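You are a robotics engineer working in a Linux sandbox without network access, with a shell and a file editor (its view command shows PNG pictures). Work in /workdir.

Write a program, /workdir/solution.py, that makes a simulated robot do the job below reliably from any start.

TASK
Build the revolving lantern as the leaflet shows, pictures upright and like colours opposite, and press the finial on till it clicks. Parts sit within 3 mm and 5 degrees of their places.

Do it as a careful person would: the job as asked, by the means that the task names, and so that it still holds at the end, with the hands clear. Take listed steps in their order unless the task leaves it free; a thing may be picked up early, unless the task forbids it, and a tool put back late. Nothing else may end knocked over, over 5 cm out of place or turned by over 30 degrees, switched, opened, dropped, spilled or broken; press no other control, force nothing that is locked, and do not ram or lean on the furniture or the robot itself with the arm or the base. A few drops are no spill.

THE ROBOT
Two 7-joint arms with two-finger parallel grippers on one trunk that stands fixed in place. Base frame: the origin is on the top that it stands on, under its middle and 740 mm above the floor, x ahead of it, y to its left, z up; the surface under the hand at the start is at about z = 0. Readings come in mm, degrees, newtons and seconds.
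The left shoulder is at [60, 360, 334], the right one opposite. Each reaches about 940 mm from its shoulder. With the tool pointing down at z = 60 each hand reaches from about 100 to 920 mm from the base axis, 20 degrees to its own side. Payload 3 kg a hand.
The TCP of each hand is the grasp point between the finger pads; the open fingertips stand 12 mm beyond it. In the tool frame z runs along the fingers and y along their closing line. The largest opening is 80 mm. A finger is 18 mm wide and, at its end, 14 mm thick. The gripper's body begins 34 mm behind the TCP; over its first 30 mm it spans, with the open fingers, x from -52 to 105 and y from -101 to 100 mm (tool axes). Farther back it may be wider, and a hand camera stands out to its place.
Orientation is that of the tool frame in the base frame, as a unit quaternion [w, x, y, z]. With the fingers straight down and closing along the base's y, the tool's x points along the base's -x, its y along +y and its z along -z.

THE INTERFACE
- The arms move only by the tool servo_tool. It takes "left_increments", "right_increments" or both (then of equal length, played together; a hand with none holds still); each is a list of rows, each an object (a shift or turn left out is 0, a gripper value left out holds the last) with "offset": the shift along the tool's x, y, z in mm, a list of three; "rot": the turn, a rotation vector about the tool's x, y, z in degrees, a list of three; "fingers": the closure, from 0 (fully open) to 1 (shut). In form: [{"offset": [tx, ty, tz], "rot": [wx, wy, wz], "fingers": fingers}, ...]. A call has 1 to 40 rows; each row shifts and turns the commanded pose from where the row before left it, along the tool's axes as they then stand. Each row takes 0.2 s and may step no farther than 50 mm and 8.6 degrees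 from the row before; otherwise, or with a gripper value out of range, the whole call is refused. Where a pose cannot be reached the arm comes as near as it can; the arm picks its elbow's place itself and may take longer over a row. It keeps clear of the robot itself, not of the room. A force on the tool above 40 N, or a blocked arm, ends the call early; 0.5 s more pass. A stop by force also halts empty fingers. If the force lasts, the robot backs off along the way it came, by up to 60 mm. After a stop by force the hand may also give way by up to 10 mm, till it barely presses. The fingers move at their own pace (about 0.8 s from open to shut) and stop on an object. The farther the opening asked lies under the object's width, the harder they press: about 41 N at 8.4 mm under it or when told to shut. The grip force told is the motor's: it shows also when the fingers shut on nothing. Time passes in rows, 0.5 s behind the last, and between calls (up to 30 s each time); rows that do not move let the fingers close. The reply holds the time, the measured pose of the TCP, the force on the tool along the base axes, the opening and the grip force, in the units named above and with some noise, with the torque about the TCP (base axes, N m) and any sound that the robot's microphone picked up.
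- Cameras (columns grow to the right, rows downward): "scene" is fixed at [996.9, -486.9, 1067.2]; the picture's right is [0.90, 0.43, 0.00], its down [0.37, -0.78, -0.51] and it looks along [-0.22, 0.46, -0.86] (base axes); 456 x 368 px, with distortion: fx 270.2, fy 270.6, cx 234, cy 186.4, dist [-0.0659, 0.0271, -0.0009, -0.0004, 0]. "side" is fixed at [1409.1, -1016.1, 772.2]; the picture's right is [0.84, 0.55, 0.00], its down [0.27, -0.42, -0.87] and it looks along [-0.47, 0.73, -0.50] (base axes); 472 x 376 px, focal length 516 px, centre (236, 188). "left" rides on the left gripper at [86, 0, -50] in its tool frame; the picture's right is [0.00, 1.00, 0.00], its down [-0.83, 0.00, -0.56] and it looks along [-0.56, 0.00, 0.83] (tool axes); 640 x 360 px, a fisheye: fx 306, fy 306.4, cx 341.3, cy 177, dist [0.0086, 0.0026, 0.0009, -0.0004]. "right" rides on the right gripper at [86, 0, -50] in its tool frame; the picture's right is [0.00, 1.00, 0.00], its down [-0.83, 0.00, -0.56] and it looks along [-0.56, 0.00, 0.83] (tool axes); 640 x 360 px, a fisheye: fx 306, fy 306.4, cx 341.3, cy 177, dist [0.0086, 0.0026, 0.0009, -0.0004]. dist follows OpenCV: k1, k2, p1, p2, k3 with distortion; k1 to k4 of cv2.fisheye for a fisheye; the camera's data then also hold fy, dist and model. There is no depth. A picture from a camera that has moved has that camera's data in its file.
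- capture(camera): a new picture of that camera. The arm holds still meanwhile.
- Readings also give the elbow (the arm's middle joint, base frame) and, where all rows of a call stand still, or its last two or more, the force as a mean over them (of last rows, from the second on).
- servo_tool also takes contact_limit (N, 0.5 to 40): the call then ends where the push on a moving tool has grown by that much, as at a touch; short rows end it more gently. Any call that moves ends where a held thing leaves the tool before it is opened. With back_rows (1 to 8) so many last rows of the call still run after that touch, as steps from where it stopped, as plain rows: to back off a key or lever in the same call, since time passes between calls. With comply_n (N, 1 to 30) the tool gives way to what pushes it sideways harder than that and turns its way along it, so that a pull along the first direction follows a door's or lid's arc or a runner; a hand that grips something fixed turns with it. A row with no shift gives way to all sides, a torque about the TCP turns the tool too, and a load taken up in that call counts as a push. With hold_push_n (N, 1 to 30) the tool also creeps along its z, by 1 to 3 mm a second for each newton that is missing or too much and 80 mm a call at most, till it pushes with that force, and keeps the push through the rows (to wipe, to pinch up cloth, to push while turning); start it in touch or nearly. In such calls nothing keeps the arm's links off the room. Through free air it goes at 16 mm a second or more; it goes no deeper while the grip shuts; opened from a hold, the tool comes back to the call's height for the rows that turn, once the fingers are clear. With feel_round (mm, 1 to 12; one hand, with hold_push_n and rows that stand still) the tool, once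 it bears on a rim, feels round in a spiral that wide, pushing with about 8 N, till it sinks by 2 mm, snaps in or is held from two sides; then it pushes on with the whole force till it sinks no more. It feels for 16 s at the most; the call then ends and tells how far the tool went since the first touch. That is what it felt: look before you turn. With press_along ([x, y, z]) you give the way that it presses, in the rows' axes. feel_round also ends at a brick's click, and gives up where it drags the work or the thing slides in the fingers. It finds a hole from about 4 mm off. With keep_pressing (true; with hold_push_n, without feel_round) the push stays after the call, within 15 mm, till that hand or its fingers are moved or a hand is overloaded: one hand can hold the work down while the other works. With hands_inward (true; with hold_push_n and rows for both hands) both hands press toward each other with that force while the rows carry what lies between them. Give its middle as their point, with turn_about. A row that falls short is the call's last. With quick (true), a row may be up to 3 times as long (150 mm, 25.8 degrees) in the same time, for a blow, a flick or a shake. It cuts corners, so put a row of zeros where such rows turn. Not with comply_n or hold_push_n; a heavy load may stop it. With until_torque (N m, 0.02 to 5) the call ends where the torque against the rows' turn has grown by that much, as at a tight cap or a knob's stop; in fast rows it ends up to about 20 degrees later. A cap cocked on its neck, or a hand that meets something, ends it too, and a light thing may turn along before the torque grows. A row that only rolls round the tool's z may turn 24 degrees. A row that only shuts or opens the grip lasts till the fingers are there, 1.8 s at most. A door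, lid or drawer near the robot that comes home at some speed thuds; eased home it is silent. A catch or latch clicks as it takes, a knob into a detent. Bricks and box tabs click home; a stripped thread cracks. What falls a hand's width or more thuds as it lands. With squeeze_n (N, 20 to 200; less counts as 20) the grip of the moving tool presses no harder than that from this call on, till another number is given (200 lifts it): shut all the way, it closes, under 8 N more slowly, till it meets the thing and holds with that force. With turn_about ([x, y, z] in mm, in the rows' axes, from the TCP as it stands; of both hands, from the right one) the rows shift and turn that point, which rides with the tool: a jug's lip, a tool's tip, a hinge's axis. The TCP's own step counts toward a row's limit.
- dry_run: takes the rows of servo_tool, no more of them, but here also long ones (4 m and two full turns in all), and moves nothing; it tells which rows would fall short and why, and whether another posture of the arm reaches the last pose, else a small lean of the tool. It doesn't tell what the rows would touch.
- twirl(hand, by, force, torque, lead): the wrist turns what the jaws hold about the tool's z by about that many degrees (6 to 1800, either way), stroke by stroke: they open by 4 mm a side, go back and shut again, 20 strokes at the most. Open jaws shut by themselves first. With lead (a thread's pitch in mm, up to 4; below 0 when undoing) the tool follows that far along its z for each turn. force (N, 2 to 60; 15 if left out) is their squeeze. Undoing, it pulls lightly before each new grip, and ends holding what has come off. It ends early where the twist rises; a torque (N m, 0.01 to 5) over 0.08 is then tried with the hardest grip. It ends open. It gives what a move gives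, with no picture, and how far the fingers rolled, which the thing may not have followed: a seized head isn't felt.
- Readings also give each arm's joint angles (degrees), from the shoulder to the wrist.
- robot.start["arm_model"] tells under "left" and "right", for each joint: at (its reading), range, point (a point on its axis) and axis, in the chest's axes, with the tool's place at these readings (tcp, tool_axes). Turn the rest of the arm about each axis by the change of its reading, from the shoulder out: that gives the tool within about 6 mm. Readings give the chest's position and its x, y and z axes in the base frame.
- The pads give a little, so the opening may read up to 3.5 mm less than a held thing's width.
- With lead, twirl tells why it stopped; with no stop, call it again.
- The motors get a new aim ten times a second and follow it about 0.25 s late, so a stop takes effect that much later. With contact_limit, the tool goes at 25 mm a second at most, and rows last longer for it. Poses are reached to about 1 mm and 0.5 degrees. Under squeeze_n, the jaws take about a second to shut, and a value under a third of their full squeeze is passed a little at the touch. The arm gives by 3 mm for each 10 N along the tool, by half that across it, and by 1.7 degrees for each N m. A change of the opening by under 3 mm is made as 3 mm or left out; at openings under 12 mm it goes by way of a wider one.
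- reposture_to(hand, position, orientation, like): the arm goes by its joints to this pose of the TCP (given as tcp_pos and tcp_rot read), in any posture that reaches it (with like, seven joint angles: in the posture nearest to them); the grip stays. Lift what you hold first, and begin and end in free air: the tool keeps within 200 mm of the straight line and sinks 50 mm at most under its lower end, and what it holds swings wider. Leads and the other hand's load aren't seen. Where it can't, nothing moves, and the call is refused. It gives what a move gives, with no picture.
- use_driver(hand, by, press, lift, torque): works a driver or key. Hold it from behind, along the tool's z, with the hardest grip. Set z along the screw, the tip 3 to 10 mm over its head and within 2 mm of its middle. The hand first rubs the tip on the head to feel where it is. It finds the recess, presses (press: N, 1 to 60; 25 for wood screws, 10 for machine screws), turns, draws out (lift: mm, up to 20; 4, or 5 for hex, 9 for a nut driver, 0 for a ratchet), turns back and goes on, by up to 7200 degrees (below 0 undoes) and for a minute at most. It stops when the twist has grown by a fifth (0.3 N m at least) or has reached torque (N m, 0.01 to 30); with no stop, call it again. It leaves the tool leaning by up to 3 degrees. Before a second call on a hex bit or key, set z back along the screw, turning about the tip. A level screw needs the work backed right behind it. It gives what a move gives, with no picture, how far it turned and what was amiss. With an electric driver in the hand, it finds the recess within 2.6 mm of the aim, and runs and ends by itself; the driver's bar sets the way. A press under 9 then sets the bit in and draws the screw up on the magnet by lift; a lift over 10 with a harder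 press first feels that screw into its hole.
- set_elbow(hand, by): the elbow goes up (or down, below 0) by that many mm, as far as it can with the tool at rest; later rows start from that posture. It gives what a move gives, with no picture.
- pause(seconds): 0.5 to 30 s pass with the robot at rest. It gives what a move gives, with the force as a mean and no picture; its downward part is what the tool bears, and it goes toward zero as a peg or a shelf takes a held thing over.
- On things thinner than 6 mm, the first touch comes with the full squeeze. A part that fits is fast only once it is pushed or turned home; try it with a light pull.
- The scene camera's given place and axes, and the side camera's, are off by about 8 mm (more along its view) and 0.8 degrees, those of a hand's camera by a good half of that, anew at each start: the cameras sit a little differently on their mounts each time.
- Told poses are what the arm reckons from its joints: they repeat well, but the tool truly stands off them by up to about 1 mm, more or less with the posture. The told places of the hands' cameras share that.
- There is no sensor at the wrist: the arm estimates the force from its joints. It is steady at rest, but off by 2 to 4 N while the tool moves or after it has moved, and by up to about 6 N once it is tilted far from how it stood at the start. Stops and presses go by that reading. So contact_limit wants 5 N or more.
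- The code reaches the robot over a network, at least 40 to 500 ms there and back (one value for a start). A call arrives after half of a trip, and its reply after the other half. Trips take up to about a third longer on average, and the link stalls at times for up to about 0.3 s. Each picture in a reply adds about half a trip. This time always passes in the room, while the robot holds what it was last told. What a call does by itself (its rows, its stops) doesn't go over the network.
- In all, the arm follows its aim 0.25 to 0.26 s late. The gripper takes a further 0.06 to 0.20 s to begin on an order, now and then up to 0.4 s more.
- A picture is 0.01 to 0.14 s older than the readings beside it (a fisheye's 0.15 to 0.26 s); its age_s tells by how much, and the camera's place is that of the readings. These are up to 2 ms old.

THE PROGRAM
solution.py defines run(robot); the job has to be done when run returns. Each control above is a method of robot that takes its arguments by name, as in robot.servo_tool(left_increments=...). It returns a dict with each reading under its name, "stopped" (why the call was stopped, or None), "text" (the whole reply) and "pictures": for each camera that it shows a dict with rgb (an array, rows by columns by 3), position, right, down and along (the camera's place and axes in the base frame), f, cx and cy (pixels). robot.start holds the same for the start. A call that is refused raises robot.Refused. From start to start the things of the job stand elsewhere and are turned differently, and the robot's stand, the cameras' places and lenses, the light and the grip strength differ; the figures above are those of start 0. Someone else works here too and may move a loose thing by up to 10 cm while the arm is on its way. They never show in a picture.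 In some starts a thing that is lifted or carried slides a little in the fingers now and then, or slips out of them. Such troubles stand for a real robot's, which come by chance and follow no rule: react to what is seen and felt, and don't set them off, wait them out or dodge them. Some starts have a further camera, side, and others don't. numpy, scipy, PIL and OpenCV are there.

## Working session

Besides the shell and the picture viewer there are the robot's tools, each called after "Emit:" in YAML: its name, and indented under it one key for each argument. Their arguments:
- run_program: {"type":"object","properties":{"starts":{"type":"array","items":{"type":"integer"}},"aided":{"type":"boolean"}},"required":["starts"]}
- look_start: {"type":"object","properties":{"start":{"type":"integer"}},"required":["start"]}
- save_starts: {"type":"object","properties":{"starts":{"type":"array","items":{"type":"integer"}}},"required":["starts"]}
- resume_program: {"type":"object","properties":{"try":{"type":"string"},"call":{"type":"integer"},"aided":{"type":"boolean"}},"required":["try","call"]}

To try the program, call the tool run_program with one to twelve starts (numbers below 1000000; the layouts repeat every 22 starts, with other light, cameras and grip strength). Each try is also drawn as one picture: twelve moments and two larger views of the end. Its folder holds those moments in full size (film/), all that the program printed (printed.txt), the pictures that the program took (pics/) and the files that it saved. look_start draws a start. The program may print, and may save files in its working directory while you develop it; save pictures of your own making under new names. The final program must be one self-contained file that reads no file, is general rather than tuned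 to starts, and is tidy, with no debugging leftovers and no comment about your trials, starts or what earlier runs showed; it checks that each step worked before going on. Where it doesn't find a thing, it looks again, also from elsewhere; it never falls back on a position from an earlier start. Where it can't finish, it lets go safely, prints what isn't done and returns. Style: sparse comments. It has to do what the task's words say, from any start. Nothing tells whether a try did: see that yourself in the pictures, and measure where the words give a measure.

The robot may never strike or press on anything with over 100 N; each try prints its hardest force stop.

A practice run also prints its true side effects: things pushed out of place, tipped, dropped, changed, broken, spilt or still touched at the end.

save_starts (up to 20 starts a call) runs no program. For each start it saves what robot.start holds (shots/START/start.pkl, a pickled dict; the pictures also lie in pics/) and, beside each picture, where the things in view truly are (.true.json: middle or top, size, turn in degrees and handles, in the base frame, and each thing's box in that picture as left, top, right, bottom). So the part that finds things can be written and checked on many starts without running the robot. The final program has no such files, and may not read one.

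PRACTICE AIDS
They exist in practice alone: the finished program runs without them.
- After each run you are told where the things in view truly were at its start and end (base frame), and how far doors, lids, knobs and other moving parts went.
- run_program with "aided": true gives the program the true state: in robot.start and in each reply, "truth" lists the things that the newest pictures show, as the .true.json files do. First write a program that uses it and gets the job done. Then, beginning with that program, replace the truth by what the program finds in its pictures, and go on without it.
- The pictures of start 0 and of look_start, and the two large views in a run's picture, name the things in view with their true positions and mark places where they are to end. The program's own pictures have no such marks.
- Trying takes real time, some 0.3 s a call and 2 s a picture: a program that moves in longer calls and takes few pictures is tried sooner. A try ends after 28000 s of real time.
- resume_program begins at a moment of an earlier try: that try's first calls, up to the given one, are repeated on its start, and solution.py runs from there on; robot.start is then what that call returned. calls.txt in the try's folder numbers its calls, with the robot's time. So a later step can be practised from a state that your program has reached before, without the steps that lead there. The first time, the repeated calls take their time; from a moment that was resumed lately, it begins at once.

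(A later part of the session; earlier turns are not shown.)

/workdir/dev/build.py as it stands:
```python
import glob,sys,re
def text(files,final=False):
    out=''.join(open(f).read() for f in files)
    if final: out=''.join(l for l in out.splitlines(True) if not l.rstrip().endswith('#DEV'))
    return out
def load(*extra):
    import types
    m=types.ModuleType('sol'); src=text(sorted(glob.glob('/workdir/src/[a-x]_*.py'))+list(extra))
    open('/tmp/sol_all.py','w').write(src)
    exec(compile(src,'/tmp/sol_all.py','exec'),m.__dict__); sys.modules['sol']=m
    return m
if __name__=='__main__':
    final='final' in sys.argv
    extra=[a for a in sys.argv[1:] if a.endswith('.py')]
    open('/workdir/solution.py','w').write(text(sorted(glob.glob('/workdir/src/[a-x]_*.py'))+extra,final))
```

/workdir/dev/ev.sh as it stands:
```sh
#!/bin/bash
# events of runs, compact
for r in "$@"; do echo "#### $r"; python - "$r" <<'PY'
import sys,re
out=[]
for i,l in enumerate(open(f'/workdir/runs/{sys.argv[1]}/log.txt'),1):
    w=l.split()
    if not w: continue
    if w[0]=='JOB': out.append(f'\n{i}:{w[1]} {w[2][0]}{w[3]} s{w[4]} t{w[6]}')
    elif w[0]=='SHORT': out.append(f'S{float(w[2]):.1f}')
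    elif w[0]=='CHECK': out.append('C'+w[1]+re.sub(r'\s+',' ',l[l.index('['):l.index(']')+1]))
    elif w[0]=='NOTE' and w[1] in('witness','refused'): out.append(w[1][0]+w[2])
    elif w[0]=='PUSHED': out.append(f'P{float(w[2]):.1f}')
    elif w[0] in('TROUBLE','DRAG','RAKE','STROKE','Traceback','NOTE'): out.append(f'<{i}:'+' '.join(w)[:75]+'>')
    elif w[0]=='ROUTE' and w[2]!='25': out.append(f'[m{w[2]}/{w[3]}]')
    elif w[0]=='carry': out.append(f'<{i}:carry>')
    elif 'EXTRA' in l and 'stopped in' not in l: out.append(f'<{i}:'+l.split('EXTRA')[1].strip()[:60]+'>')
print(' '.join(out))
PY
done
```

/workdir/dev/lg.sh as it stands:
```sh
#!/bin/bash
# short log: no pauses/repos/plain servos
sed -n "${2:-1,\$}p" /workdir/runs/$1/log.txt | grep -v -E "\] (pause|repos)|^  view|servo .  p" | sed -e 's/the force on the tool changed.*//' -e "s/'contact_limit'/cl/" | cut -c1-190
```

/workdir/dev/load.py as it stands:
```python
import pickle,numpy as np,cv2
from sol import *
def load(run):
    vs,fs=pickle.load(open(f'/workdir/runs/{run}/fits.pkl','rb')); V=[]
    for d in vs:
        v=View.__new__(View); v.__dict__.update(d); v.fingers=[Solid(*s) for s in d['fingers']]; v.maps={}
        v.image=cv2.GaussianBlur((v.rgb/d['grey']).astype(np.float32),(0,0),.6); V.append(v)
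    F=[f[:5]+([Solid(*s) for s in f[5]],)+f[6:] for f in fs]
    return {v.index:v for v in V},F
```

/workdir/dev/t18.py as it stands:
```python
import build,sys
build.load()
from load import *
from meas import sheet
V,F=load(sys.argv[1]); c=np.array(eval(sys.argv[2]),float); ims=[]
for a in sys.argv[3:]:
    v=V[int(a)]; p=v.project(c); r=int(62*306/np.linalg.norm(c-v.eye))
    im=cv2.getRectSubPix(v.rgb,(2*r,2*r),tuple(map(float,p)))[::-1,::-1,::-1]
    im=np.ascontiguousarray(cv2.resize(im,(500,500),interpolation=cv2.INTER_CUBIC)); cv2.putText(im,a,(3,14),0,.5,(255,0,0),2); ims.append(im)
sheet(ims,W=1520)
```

View /workdir/view/v.png

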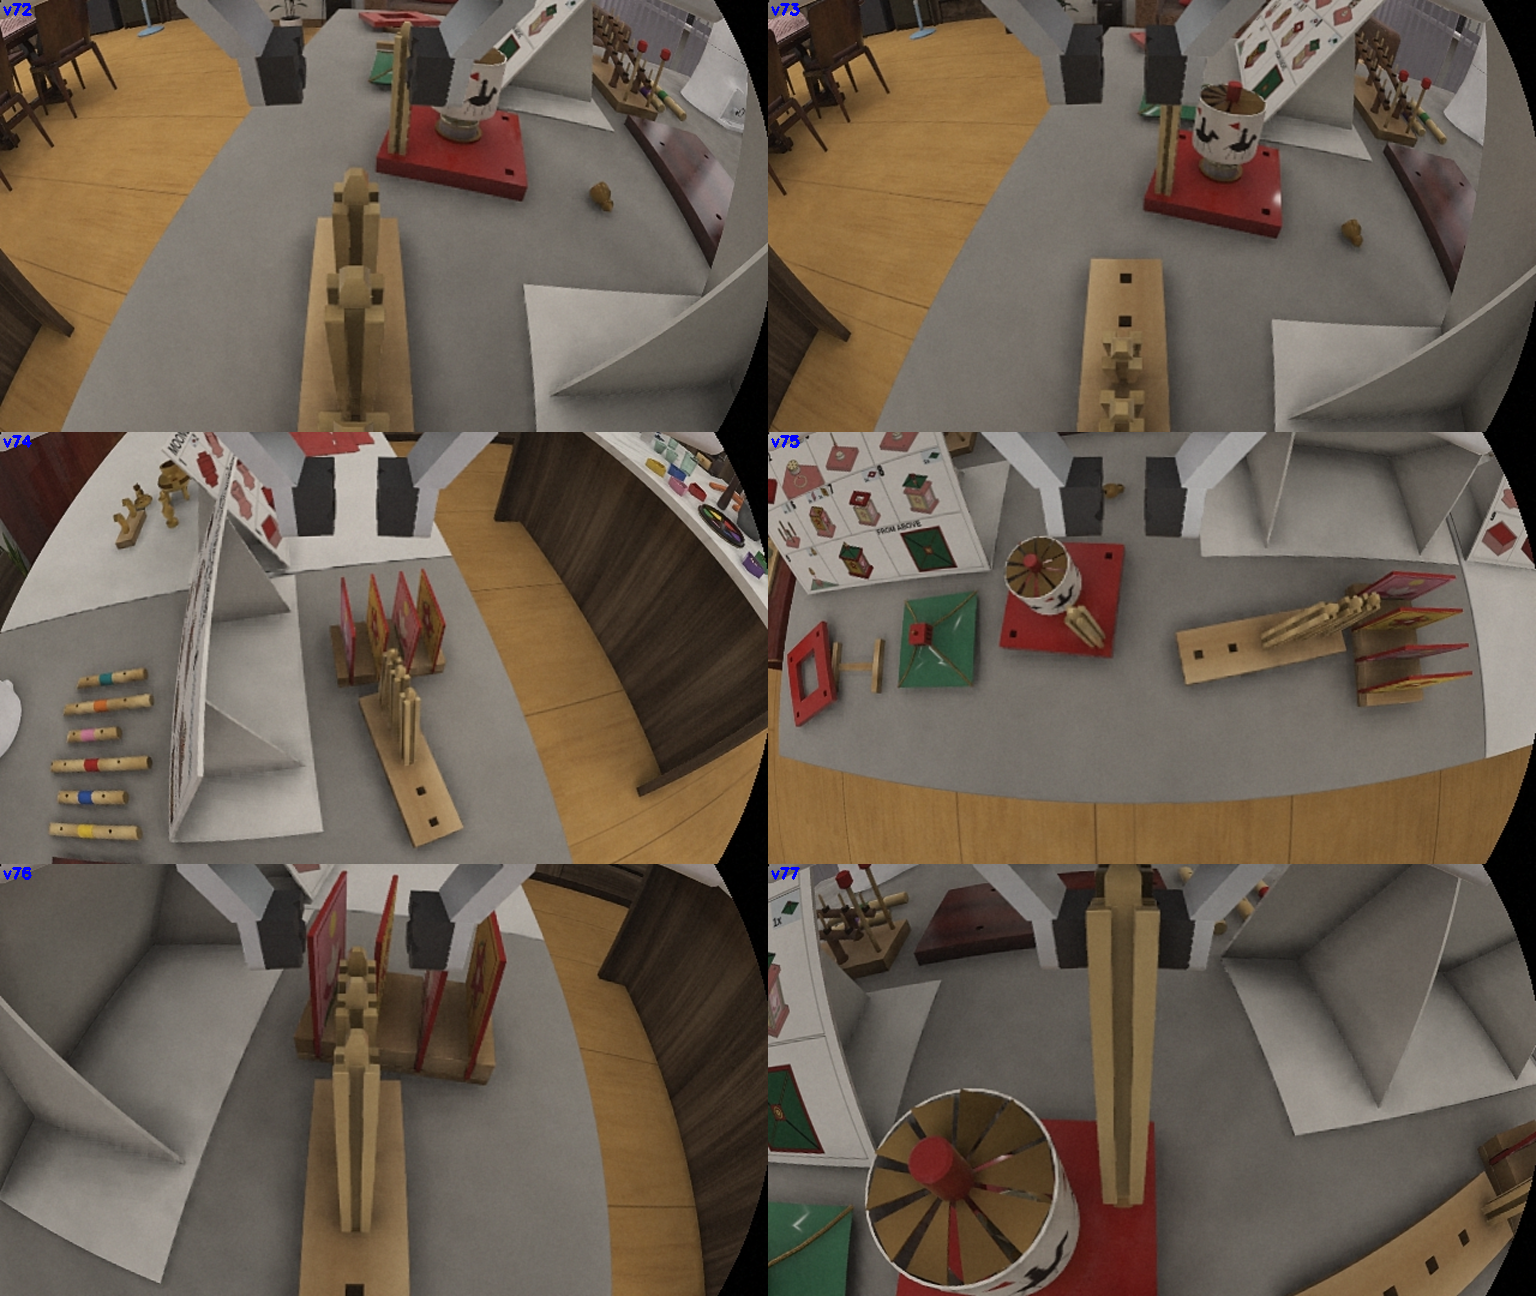

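```bash
cd /workdir/dev; grep -n "view " ../runs/048_start77/log.txt | sed -n 77,120p | tr '\n' ' '; python fv.py 048_start77 x.8 v78 v79 v80 v82 v84 v90 v92 v93 v94 v95 v96 v97
```

```text
816:  view 76 left 844:  view 77 left 845:  view 78 right 862:  view 79 left 863:  view 80 right 882:  view 81 left 883:  view 82 right 903:  view 83 left 904:  view 84 right 924:  view 85 left 925:  view 86 right 945:  view 87 left 946:  view 88 right 966:  view 89 left 967:  view 90 right 987:  view 91 left 988:  view 92 right 1013:  view 93 left 1037:  view 94 left 1038:  view 95 right 1055:  view 96 left 1056:  view 97 right 1074:  view 98 left 1075:  view 99 right 1094:  view 100 left 1095:  view 101 right 1116:  view 102 left 1130:  view 103 left 1137:  view 104 left 1145:  view 105 left 1154:  view 106 left 1161:  view 107 left 1170:  view 108 left 1178:  view 109 left 
```

View /workdir/view/v.png

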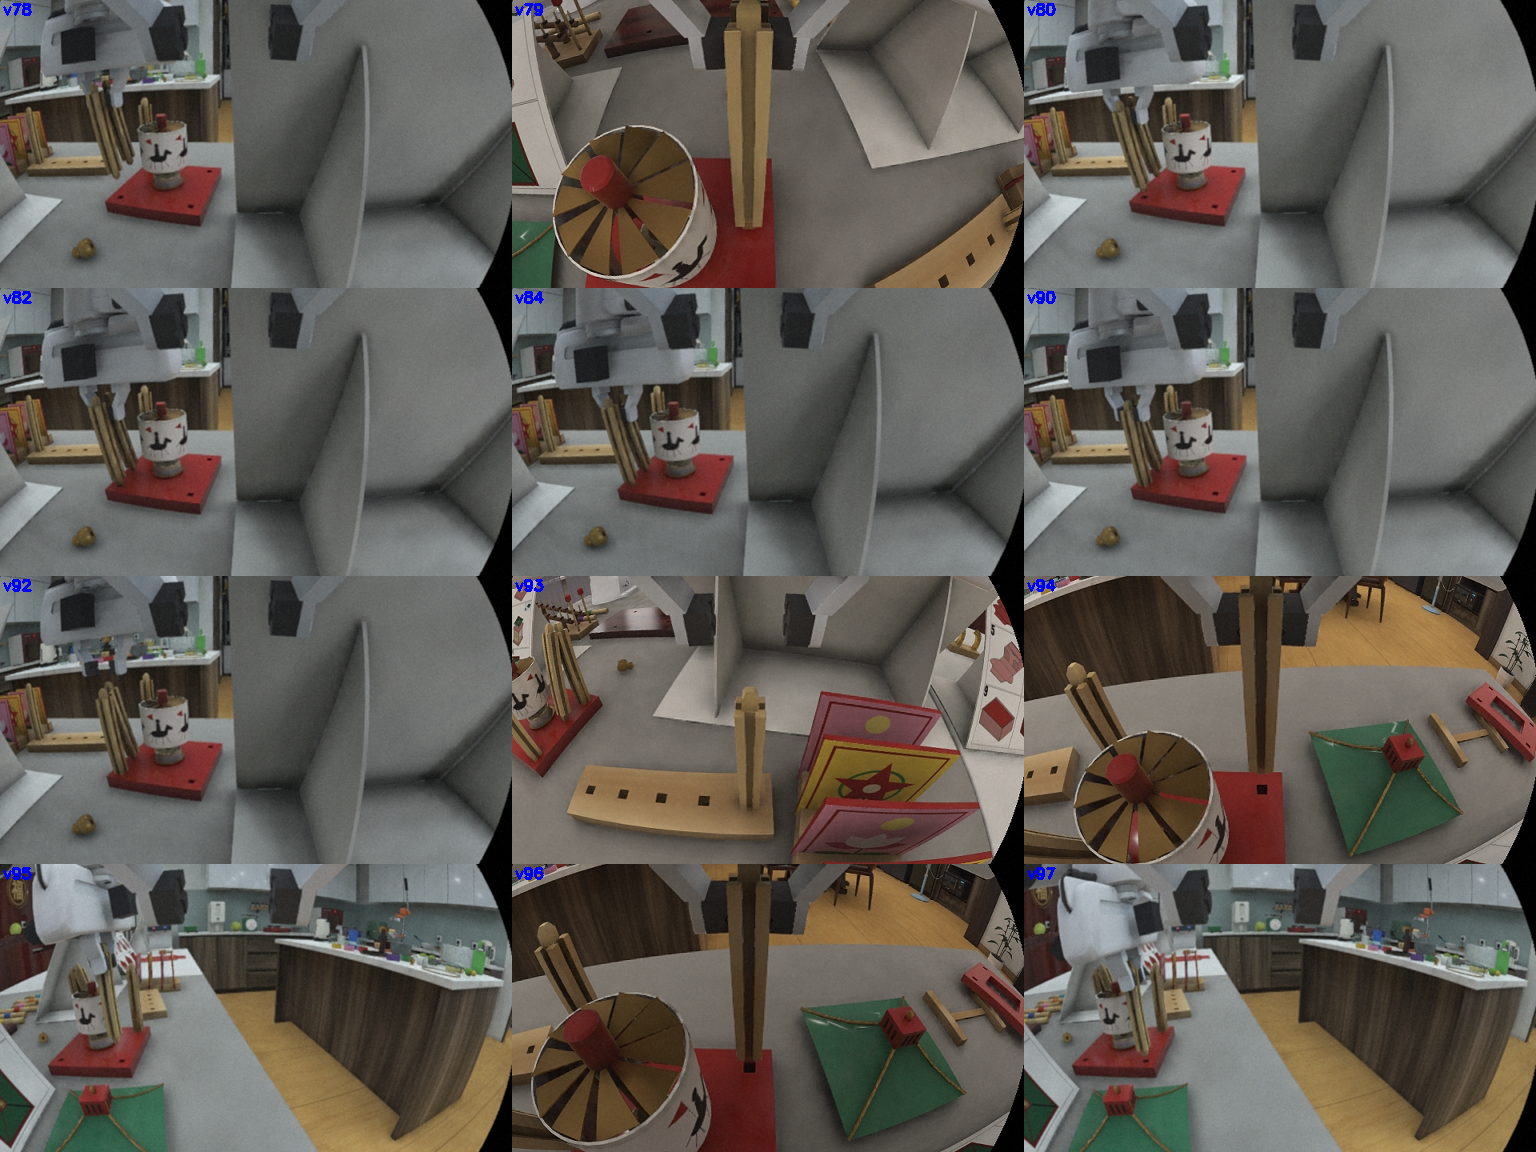

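```bash
cd /workdir; dev/lg.sh 048_start64 1689,1760 | grep -v "^  fit.*share 0.[0-4]" | head -60; echo; dev/lg.sh 048_start53 1145,1240 | grep -v "^  fit" | head -40; sed -n 1225,1232p runs/048_start53/log.txt
```

```text
JOB frame right 0 0.94 tilt 10
ROUTE left 25 1
ROUTE right 25 1
  fit 870 frame v[145] share 0.99 d[ 1.17  0.15  0.41 -0.15 -0.19 -0.08] at [ 841.68 -394.      6.74] yaw 0.6 lean 6.6
  [640 1020.5] servo r {cl: 8} p[ 791.1 -394.7   37.6] F[1.8 0.9 1.3] M[0.05 0.09 0.  ] g52.1 stopped in row 6 (right hand): 
TROUBLE the frame could not be reached
ROUTE right 25 1
ROUTE right 25 1
  fit 872 frame v[146, 147, 148] share 0.83 d[ 4.14  1.94 -5.16 -0.21  7.05  0.51] at [ 889.82 -432.06    6.84] yaw 0.5 lean 7.1
  fit 873 frame v[146, 147, 148] share 0.84 d[ 4.28  2.13  6.5  -0.    7.    0.51] at [ 889.96 -431.87    6.5 ] yaw 0.5 lean 7.0
PLANS [('frame', 'r', 0, 0.77)]
JOB frame right 0 0.77 tilt 30
ROUTE right 25 1
  fit 874 frame v[149] share 0.92 d[-0.19 -1.89  0.1  -0.01  0.14  0.1 ] at [ 889.79 -433.76    6.62] yaw 0.6 lean 7.1
  [659 1048.0] servo r {cl: 8} p[ 890.3 -380.5   22.3] F[-0.1  1.3 -1.8] M[-0.02 -0.01  0.31] g52.1  
ROUTE right 25 3
NOTE witness 0.34 [-219.73  126.86   92.35]
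ROUTE left 25 3
NOTE posture [ 37.   1. -38.  -0.   2.   1.  -1.]
  fit 878 frame v[150, 151] share 0.56 d[ 0.06 -0.09  0.19 -0.05  0.08  0.04] at [736.91  16.77 169.44] yaw 90.0 lean 0.4
  fit 884 frame v[150, 151] share 0.57 d[-2.   -0.16 -3.18 -0.05  0.1   0.03] at [736.98  16.86 169.41] yaw 90.1 lean 0.4
  fit 885 frame v[150, 151] share 0.57 d[-0.03 -0.22  0.31 -0.05  0.11  0.01] at [737.05  16.92 169.4 ] yaw 90.1 lean 0.4

DRAG panel stand panel#1 left [40.  3. -0.] 0.22 0.001 0.95
ROUTE right 25 1
ROUTE left 25 2
  [480 675.9] servo l {cl: 8} p[786.  423.3 108.1] F[ 0.4  1.  -1.3] M[-0.18  0.18  0.13] g15.1  
  [482 679.6] servo l {cl: 10} p[825.8 426.5 107.6] F[1.7 0.9 0.1] M[-0.12  0.29  0.14] g3.9  
PLANS [('panel#0', 'l', 0, 0.53), ('panel#1', 'l', 1, 0.94), ('panel#2', 'l', 2, 0.89), ('panel#3', 'l', 3, 0.8)]
JOB panel#0 left 0 0.53 tilt 0
ROUTE left 25 1
  [492 690.8] servo l {cl: 8} p[858.5 429.7 145.3] F[1.3 1.7 1.1] M[-0.27  0.33  0.08] g15.1  EXTRA {'left hand out of reach, approached as far as the arm can': 'row 3 (row 3: the arm is str
TROUBLE the panel could not be reached
ROUTE left 25 1
  fit 591 panel v[108] share 0.00 d[ 0.  0. -0.  0.  0.  0.] at [853.23 428.91   8.  ] yaw 94.1 lean 0.0
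  fit 592 panel v[108] share 0.00 d[ 0. -0.  0. -0.  0.  0.] at [853.23 428.91   8.  ] yaw 94.1 lean 2.5
  fit 593 panel v[108] share 0.08 d[ 0.17  0.01 -0.    0.16  0.   -0.06] at [853.2  429.08   8.  ] yaw 94.1 lean 2.7
  fit 594 panel v[108] share 0.00 d[-0.  0.  0. -0.  0.  0.] at [853.23 428.91   8.  ] yaw 94.1 lean 5.0
  fit 595 panel v[108] share 0.52 d[ 1.24 -0.17 -0.    0.92  0.    0.26] at [853.31 430.16   7.99] yaw 94.4 lean 5.9
  [491 689.4] servo l  p[859.2 429.5 154.5] F[ 1.1 -1.2 -0.3] M[0.01 0.4  0.09] g15.1  EXTRA {'left hand out of reach, approached as far as the arm can': 'row 2 (row 2: the arm is stretched; short by 9.0 mm and 1.0 degrees)'}
  [492 690.8] servo l {'contact_limit': 8} p[858.5 429.7 145.3] F[1.3 1.7 1.1] M[-0.27  0.33  0.08] g15.1  EXTRA {'left hand out of reach, approached as far as the arm can': 'row 3 (row 3: the arm is stretched; short by 5.0 mm and 0.0 degrees)'}
  [493 691.7] servo l  p[858.4 429.7 145. ] F[ 0.8  1.7 -0.4] M[-0.36  0.15  0.07] g29.1  
```

```bash
cd /workdir; dev/lg.sh 048_start59 285,385 | grep -v "^  fit" ; sed -n 340,381p runs/048_start59/log.txt | cut -c1-170
```

```text
  [161 262.8] servo l {cl: 8} p[500.9   0.7 425.2] F[-3.1  0.2  3. ] M[ 0.01 -0.26  0.15] g36.3  
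NOTE helper 12.5 [-5.8 -0.2  4.2] [1.3 0.6 1.3]
  [164 267.5] servo r {cl: 8} p[501.1  -0.6 462.8] F[-0.3 -0.1  0.8] M[-0.15  0.03 -0.05] g19.8  
  [165 271.3] servo r {cl: 5} p[501.4   0.  453.2] F[-0.2  0.4  0.9] M[-0.1  -0.01  0.13] g19.8 stopped in row 16 (right hand): 
NOTE deep [-0.11  0.05 44.74] [-3.6  0.2  3.6] [0.1 0.3 0.5]
ROUTE left 25 1
NOTE posture [-7.  0.  7. -0.  1.  0. -0.]
NOTE onward 0.97
ROUTE right 25 1
NOTE witness 0.37 [147.22 255.   170.  ]
ROUTE left 25 1
  [182 295.3] servo r {cl: 7} p[ 616.9 -151.5   70.6] F[-2.  -1.7  5.5] M[ 0.04 -0.04 -0.01] g5.9  
   SHORT spindle 1.0922217271286172 [0.51 0.42]
   CHECK 0.02 [ 0.2  -0.54 -0.07] 0.06206227341022047
TROUBLE the spindle does not show in its place
  fit 101 spindle v[31, 32] share 0.87 d[ 1.43  0.16  0.85 -0.02 -2.92  0.  ] at [ 617.99 -151.89   43.5 ] yaw -68.2 lean 2.8
  fit 102 spindle v[31, 32] share 0.81 d[ 1.42  0.15  4.62 -0.02 -2.97  0.  ] at [ 618.03 -152.03   43.73] yaw -68.2 lean 2.9
  fit 103 spindle v[31, 32] share 0.52 d[ 0.25  0.14  2.96 -0.02  0.17  0.  ] at [ 618.45 -153.02   49.37] yaw -68.2 lean 0.3
  fit 104 spindle v[31, 32] share 0.28 d[ 1.45  0.09  0.94 -0.01  1.76  0.  ] at [ 619.28 -154.98   55.41] yaw -68.2 lean 1.9
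  [181 293.4] servo r  p[ 616.5 -152.2   84.3] F[ 0.6 -1.7 -0.5] M[0.22 0.05 0.05] g5.9  
  [182 295.3] servo r {'contact_limit': 7} p[ 616.9 -151.5   70.6] F[-2.  -1.7  5.5] M[ 0.04 -0.04 -0.01] g5.9  
  [183 296.4] pause r  p[ 616.9 -151.6   70.6] F[-0.9 -0.8  5.1] M[ 0.08 -0.06 -0.03] g5.9  
  view 33 right
  view 34 left
  fit 105 lantern v[33] share 0.87 d[ 0.04 -0.27 -0.03 -0.01  0.01 -0.02] at [ 617.96 -152.71   -0.91] yaw 21.7 lean 0.0
  fit 106 lantern v[33] share 0.87 d[ 0.04 -0.32  0.   -0.03  0.02 -0.02] at [ 617.98 -152.75   -0.88] yaw 21.7 lean 0.0
  fit 107 lantern v[34] share 0.82 d[-0.84 -0.43  0.61 -0.   -0.02 -0.01] at [ 617.34 -153.41   -0.3 ] yaw 21.7 lean 0.0
  fit 108 spindle v[33, 34] share 0.66 d[-0.01 -0.06  0.26 -0.01 -0.   -0.  ] at [ 619.04 -153.01   24.22] yaw -68.2 lean 0.3
  fit 109 spindle v[33, 34] share 0.30 d[-2.22 -0.16 -0.01 -0.01 -2.26 -0.  ] at [ 617.31 -148.34    0.36] yaw -68.2 lean 2.1
  fit 110 spindle v[33, 34] share 0.40 d[-2.06 -0.09 -0.11 -0.   -2.35 -0.  ] at [ 617.33 -148.56    4.46] yaw -68.2 lean 2.2
  fit 111 spindle v[33, 34] share 0.52 d[-0.3  -0.1  -0.42 -0.    0.15 -0.  ] at [ 619.02 -152.84    8.89] yaw -68.2 lean 0.4
  fit 112 spindle v[33, 34] share 0.49 d[-0.24 -0.32 -0.31  0.02  0.01 -0.  ] at [ 619.22 -152.68   12.78] yaw -68.2 lean 0.3
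  fit 113 spindle v[33, 34] share 0.59 d[-0.3  -0.25 -1.78  0.01 -0.31 -0.  ] at [ 618.99 -152.3    18.24] yaw -68.2 lean 0.3
  fit 114 spindle v[33, 34] share 0.71 d[-0.07 -0.04 -3.17 -0.01 -0.35 -0.  ] at [ 618.84 -152.52   23.63] yaw -68.2 lean 0.3
  fit 115 spindle v[33, 34] share 0.71 d[-0.12 -0.05  0.52 -0.01 -0.21 -0.  ] at [ 618.94 -152.77   23.95] yaw -68.2 lean 0.2
  fit 116 spindle v[33, 34] share 0.67 d[-0.16 -0.06  4.26 -0.01 -0.12 -0.  ] at [ 619.03 -152.98   24.22] yaw -68.2 lean 0.2
  fit 117 spindle v[33, 34] share 0.49 d[-0.23 -0.06  1.13 -0.   -0.32 -0.  ] at [ 618.91 -152.65   31.33] yaw -68.2 lean 0.2
  fit 118 spindle v[33, 34] share 0.39 d[-0.04 -0.05  2.27 -0.   -0.22 -0.  ] at [ 619.02 -152.96   34.21] yaw -68.2 lean 0.2
   SHORT spindle 1.0922217271286172 [0.51 0.42]
  [186 299.4] servo r  p[ 617.3 -151.6   70.5] F[-0.6 -1.6  9. ] M[ 0.08 -0.01 -0.01] g13.9  
  [187 301.1] pause r  p[ 617.3 -151.6   70.5] F[-0.5 -1.5  8.8] M[0.07 0.   0.01] g13.9  
  [188 305.3] servo r  p[ 615.9 -152.    72.4] F[ 0.1  0.  -0.5] M[-0.01  0.11 -0.02] g13.9  
  [189 306.3] servo r  p[ 615.9 -152.    72.8] F[ 0.2  0.1 -0.2] M[ 0.    0.13 -0.03] g25.7  
  [190 307.8] servo r  p[ 615.5 -151.9  117. ] F[-0.1  0.7 -0.7] M[-0.09  0.08 -0.02] g25.7  
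  [191 308.9] pause r  p[ 615.6 -151.8  116.9] F[-0.1  0.6 -0.6] M[-0.08  0.08 -0.03] g25.7  
  view 35 right
  view 36 left
  fit 119 lantern v[35] share 0.96 d[ 0.2  -0.01 -0.09 -0.01  0.01  0.01] at [ 618.15 -152.64   -1.  ] yaw 21.7 lean 0.0
  fit 120 lantern v[35] share 0.95 d[ 0.21  0.01 -0.16 -0.02  0.02  0.01] at [ 618.16 -152.62   -1.08] yaw 21.7 lean 0.0
  fit 121 lantern v[36] share 0.84 d[-0.97 -0.46  0.7  -0.   -0.02 -0.01] at [ 617.42 -153.43   -0.3 ] yaw 21.7 lean 0.0
  fit 122 spindle v[35, 36] share 0.02 d[ 0.2  -0.54 -0.07  0.06  0.02  0.  ] at [ 618.08 -153.66   22.96] yaw -68.2 lean 0.1
  fit 123 spindle v[35, 36] share 0.06 d[-0.22  3.28  0.03 -0.53 -0.04  0.  ] at [ 621.48 -151.85   24.06] yaw -68.2 lean 0.5
  fit 124 spindle v[35, 36] share 0.11 d[ 1.72 -2.92  0.29  0.73  0.64 -0.  ] at [ 616.4  -156.03   28.31] yaw -68.2 lean 1.0
  fit 125 spindle v[35, 36] share 0.10 d[ 1.21 -2.88 -0.16  0.41  0.38 -0.  ] at [ 616.25 -155.55   31.87] yaw -68.2 lean 0.6
  fit 126 spindle v[35, 36] share 0.10 d[-0.27 -0.   -0.32  3.48  0.93 -0.  ] at [ 617.76 -153.51   35.68] yaw -68.2 lean 3.6
   CHECK 0.02 [ 0.2  -0.54 -0.07] 0.06206227341022047
TROUBLE the spindle does not show in its place
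```

```bash
cd /workdir; for r in runs/0{2[6-9],3,4}*; do r=$(basename $r); [ -f runs/$r/log.txt ] && dev/ev.sh $r | grep -E ":spindle" | sed -E "s/<[0-9]+:NOTE (posture|helper|onward)[^>]*>//g; s/^/$r /" | cut -c1-200; done
```

```text
026_start38 179:spindle l0 s0.79 t-10 w0.8 S0.6 C0.69[0.2 0.05 0.17] 
026_start39 207:spindle l0 s0.83 t-10 w0.64 S1.0 C0.03[-0.45 -0.02 0.02] <302:TROUBLE the spindle does not show in its place>
026_start40 302:spindle l0 s0.85 t-10 w0.66 S0.6 C0.79[-0.22 -0.22 0.08] 
026_start41 309:spindle l0 s0.79 t-10 w0.52 S0.6 C0.05[-0.42 0.26 0.06] <412:TROUBLE the spindle does not show in its place> 
026_start42 295:spindle r0 s0.78 t30 w0.6 S0.4 C0.77[0.18 0.57 0.31] 
026_start43 336:spindle r0 s0.79 t30 w0.65 S0.4 C0.7[0.06 0.26 0.33] <438:RAKE drum 0.23617978899174066 ('left', 'post#0') 15> <461:STROKE 0.45970718210241923 0.3568569319869585 [921.84 380.36 2.5 ] [
026_start44 335:spindle l0 s0.8 t-10 w0.71 S0.6 C0.81[ 0.65 -0.4 0.24] 
043_start42 2:spindle l0 s0.67 t-15 w0.73 S0.1 <90:NOTE room 24.4 24.2> <92:NOTE room -0.1 21.2> C0.67[ 0.52 -0.55 0.16] <117:NOTE room 23.2 22.0> <119:NOTE room 10.5 21.3> <121:NOTE room 7.7 21.3> <1
045_start42 200:spindle r0 s0.95 t0 
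046_start42 2:spindle r0 s0.81 t25  <50:NOTE deep [-0.16 0.14 45.88] [ 1.6 -2.4 0.8] [0.3 0.8 0. ]>   w0.43 S1.0 C0.78[0.11 0.5 0.22] 
047_start36 345:spindle r0 s0.84 t25 [m12/2]  <396:NOTE deep [ 0.63 0.34 45.63] [-3.2 0.7 -1. ] [1.9 0.1 0.7]>   w0.47 S0.3 C0.8[-0.94 0.34 0.11] 
047_start41 310:spindle l0 s0.79 t-15    <362:NOTE deep [ 0.39 -0.84 45.56] [ 1.3 -0.5 -2. ] [-1. -1.4 -0.3]>  w0.48 S0.6 C0.81[-0.51 0.04 0.2 ] <449:RAKE finial 0.0016967300799755386 ('left', 'post#0
047_start42 295:spindle r0 s0.8 t25  <343:NOTE deep [-0.27 -0.16 46.02] [ 3.4 -3.6 -1.2] [-1.6 0.5 0.7]>   w0.42 S0.4 C0.79[-0.86 0.74 0.25] 
047_start45 172:spindle l0 s0.81 t-15  <219:NOTE deep [-0.55 0.09 45.88] [ 0.4 -2.3 -3.1] [-2.6 0.1 0.8]>  w0.48 S0.8 C0.77[-0.21 -0.05 0.26] 
047_start52 170:spindle l0 s0.76 t30     <224:NOTE deep [ 0.57 -0.69 45.33] [-2.1 0.8 1.3] [ 1.3 1.4 -0.7]>  w0.37 S0.2 C0.83[-0.55 -0.21 0.26] 
047_start55 298:spindle l0 s0.82 t-15    <347:NOTE deep [ 0.59 -0.86 46.35] [-0.4 -0.4 1.3] [ 1.4 -0.6 2.3]>  w0.5 S0.6 C0.83[-0.51 -0.27 0.42] 
048_start46 199:spindle r0 s0.82 t30   <247:NOTE deep [-0.52 0.19 44.79] [ 3.2 2.8 -1.2] [-3.6 -1.3 1.9]>  w0.39 S0.5 C0.76[-0.49 0.76 0.31] 
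048_start53 437:spindle l0 s0.82 t-15   <484:NOTE deep [-0.12 -0.06 46.24] [ 1.4 4. -1.2] [ 0.6 -0.4 -1. ]>  w0.49 S0.3 C0.73[-0.06 0.87 0. ] 
048_start56 173:spindle r0 s0.81 t30  <222:NOTE deep [-0.31 0.28 44.71] [-1.9 6.4 -5.8] [-0.5 0.5 0.1]>   w0.37 S0.7 C0.78[-0.54 0.54 0.31] 
048_start59 245:spindle r0 s0.83 t30  <294:NOTE deep [-0.11 0.05 44.74] [-3.6 0.2 3.6] [0.1 0.3 0.5]>   w0.37 S1.1 C0.02[ 0.2 -0.54 -0.07] <381:TROUBLE the spindle does not show in its place> 
048_start61 228:spindle l0 s0.84 t-15   <275:NOTE deep [-0.16 -0.29 48.38] [-1. 3.7 -2.6] [-0.3 -0.3 0.9]>  w0.5 S0.6 C0.78[-0.69 -0.31 0.46] 
048_start64 302:spindle r0 s0.8 t25   <351:NOTE deep [-0.73 0.12 45.4 ] [1.5 0.4 2.9] [-2. 0.9 1.1]>  w0.46 S0.5 C0.76[-0.72 0.19 0.25] <438:RAKE finial 0 None None> 
048_start67 174:spindle l0 s0.81 t-15 <214:NOTE slid [0.2 1. 3.9]>  <222:NOTE deep [-0.21 -0.23 41.75] [ 0.6 1. -0.8] [-0.2 -0.6 1. ]>  w0.45 <253:NOTE slid [-2.9 -1.5 -5.2]> S0.4 C0.79[-0.51 1.2 0.15
048_start77 332:spindle l0 s0.82 t-15    <381:NOTE deep [-0.27 -0.35 46.43] [-2.6 -3.2 3.8] [ 0.4 -0.3 0.8]>  w0.49 S0.2 C0.77[-0.24 -0.31 0.2 ] 
```

```bash
cd /workdir/dev; python t18.py 048_start59 "617,-153,60" 31 32 33 34 35 36; cat ../src/c_parts.py
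```

```text
# ---------------------------------------------------------------- parts

def box(hx, hy, z0, z1, x=0., y=0., paint=None):
    return Solid('box', pose(x, y, (z0 + z1) / 2), np.array([hx, hy, (z1 - z0) / 2]), paint)


def rod(r, z0, z1, paint=None):
    return box(r, r, z0, z1, paint=paint)._replace(form='rod')


def ball(r, z, paint=None):
    return box(r, r, z - r, z + r, paint=paint)._replace(form='ball')


def slope(x0, z0, x1, z1, half_width, paint=None):
    T = pose((x0 + x1) / 2, 0, (z0 + z1) / 2, pitch=np.degrees(np.arctan2(x1 - x0, z1 - z0)))
    return Solid('box', T, np.array([2, half_width, np.hypot(x1 - x0, z1 - z0) / 2]), paint)


CORNERS = ((53, 53), (-53, 53), (-53, -53), (53, -53))
POST_SLOTS = (-40, 0, 40, 80)
PANEL_SLOTS = (-55.5, -18.5, 18.5, 55.5)

# A part has its origin in the middle of its lowest face; the outlines of painted solids are looked for.
SHAPES = {
    'base': [box(70, 70, 0, 18, paint='lacquer'), rod(24.5, 18, 21.8, 'lacquer'), rod(24.5, 21.8, 22, 'gold')]
    + [box(4.5, 4.5, 18, 18.05, x, y, 'dark') for x, y in CORNERS],
    'light': [rod(20, 0, 16.5), rod(20, 16.5, 18, 'ivory'), rod(3.3, 18, 18.05, 'dark')],
    'spindle': [rod(3, 0, 81, 'wood'), rod(7, 12, 27, 'wood')],
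    'drum': [rod(34, 0, 54), rod(33, 54, 54.1, 'fan'), rod(7, 54, 72, 'red')],
    'post': [box(4, 4, 5, 127, paint='wood'), box(3, 3, 1, 131, paint='vague'), box(2, 2, 0, 132, paint='wood'),
             box(7.8, 7.8, 11, 121, paint='wood')],
    'panel': [box(48, 2, 0, 109, paint='print'), box(48, 2, 108.9, 109.05, paint='red')],
    'frame': [box(70, 16.85, 0, 12, 0, s, 'lacquer') for s in (-53.15, 53.15)]
    + [box(16.85, 70, 0, 12, s, 0, 'lacquer') for s in (-53.15, 53.15)]
    + [box(4.8, 4.8, 12, 12.05, x, y, 'dark') for x, y in CORNERS],
    'roof': [box(35, 35, 0, 10), box(63, 63, 10, 12.8, paint='green'), box(50, 50, 12, 19, paint='vague'),
             box(31, 31, 19, 29, paint='vague'), box(15, 15, 29, 37, paint='vague'),
             box(13, 13, 35.5, 53, paint='maroon'), rod(2.9, 53, 59, 'gold'), rod(2.9, 59, 61, 'vague')],
    'finial': [ball(9.6, 9.65, 'wood'), ball(6.1, 22.7, 'wood'), rod(9.1, 0, 2.5, 'wood'), rod(10.2, 3, 10, 'wood')],
    'post stand': [box(100, 30, 0, 18, paint='wood')],
    'panel stand': [box(45, 75, 0, 26, paint='wood')],
    'unknown': [box(260, 1200, 0, 270, 700)],
    'leaflet': [slope(95, 1, -55, 264, 210, 'paper'), slope(-94, 0, -57, 262, 128),
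                box(96, 210, 0, 4, paint='paper')],
}
# Flat marks that are looked for as well.
MARKS = {'panel': [mark for y in (-2, 2) for s in (-1, 1) for mark in (
             box(0, 0, 5.2, 103.8, 40.7 * s, y, 'line'), box(40.7, 0, *[54.5 + 49.3 * s] * 2, 0, y, 'line'))],
         'roof': [mark for a in (-13, 13) for b in (-6.1, 0, 6.1) for mark in (
             box(.05, 1.2, 39.1, 49.1, a, b, 'slit'), box(1.2, .05, 39.1, 49.1, b, a, 'slit'))],
         'finial': [rod(3.2, -.05, 0, 'black')]}
LOOKS = {kind: shape + MARKS.get(kind, []) for kind, shape in SHAPES.items()}


def kind_of(name):
    return name.split('#')[0]


def placed(T, solids):
    return [s._replace(pose=T @ s.pose) for s in solids]


def solids_of(name, T):
    return placed(T, SHAPES[kind_of(name)])
```

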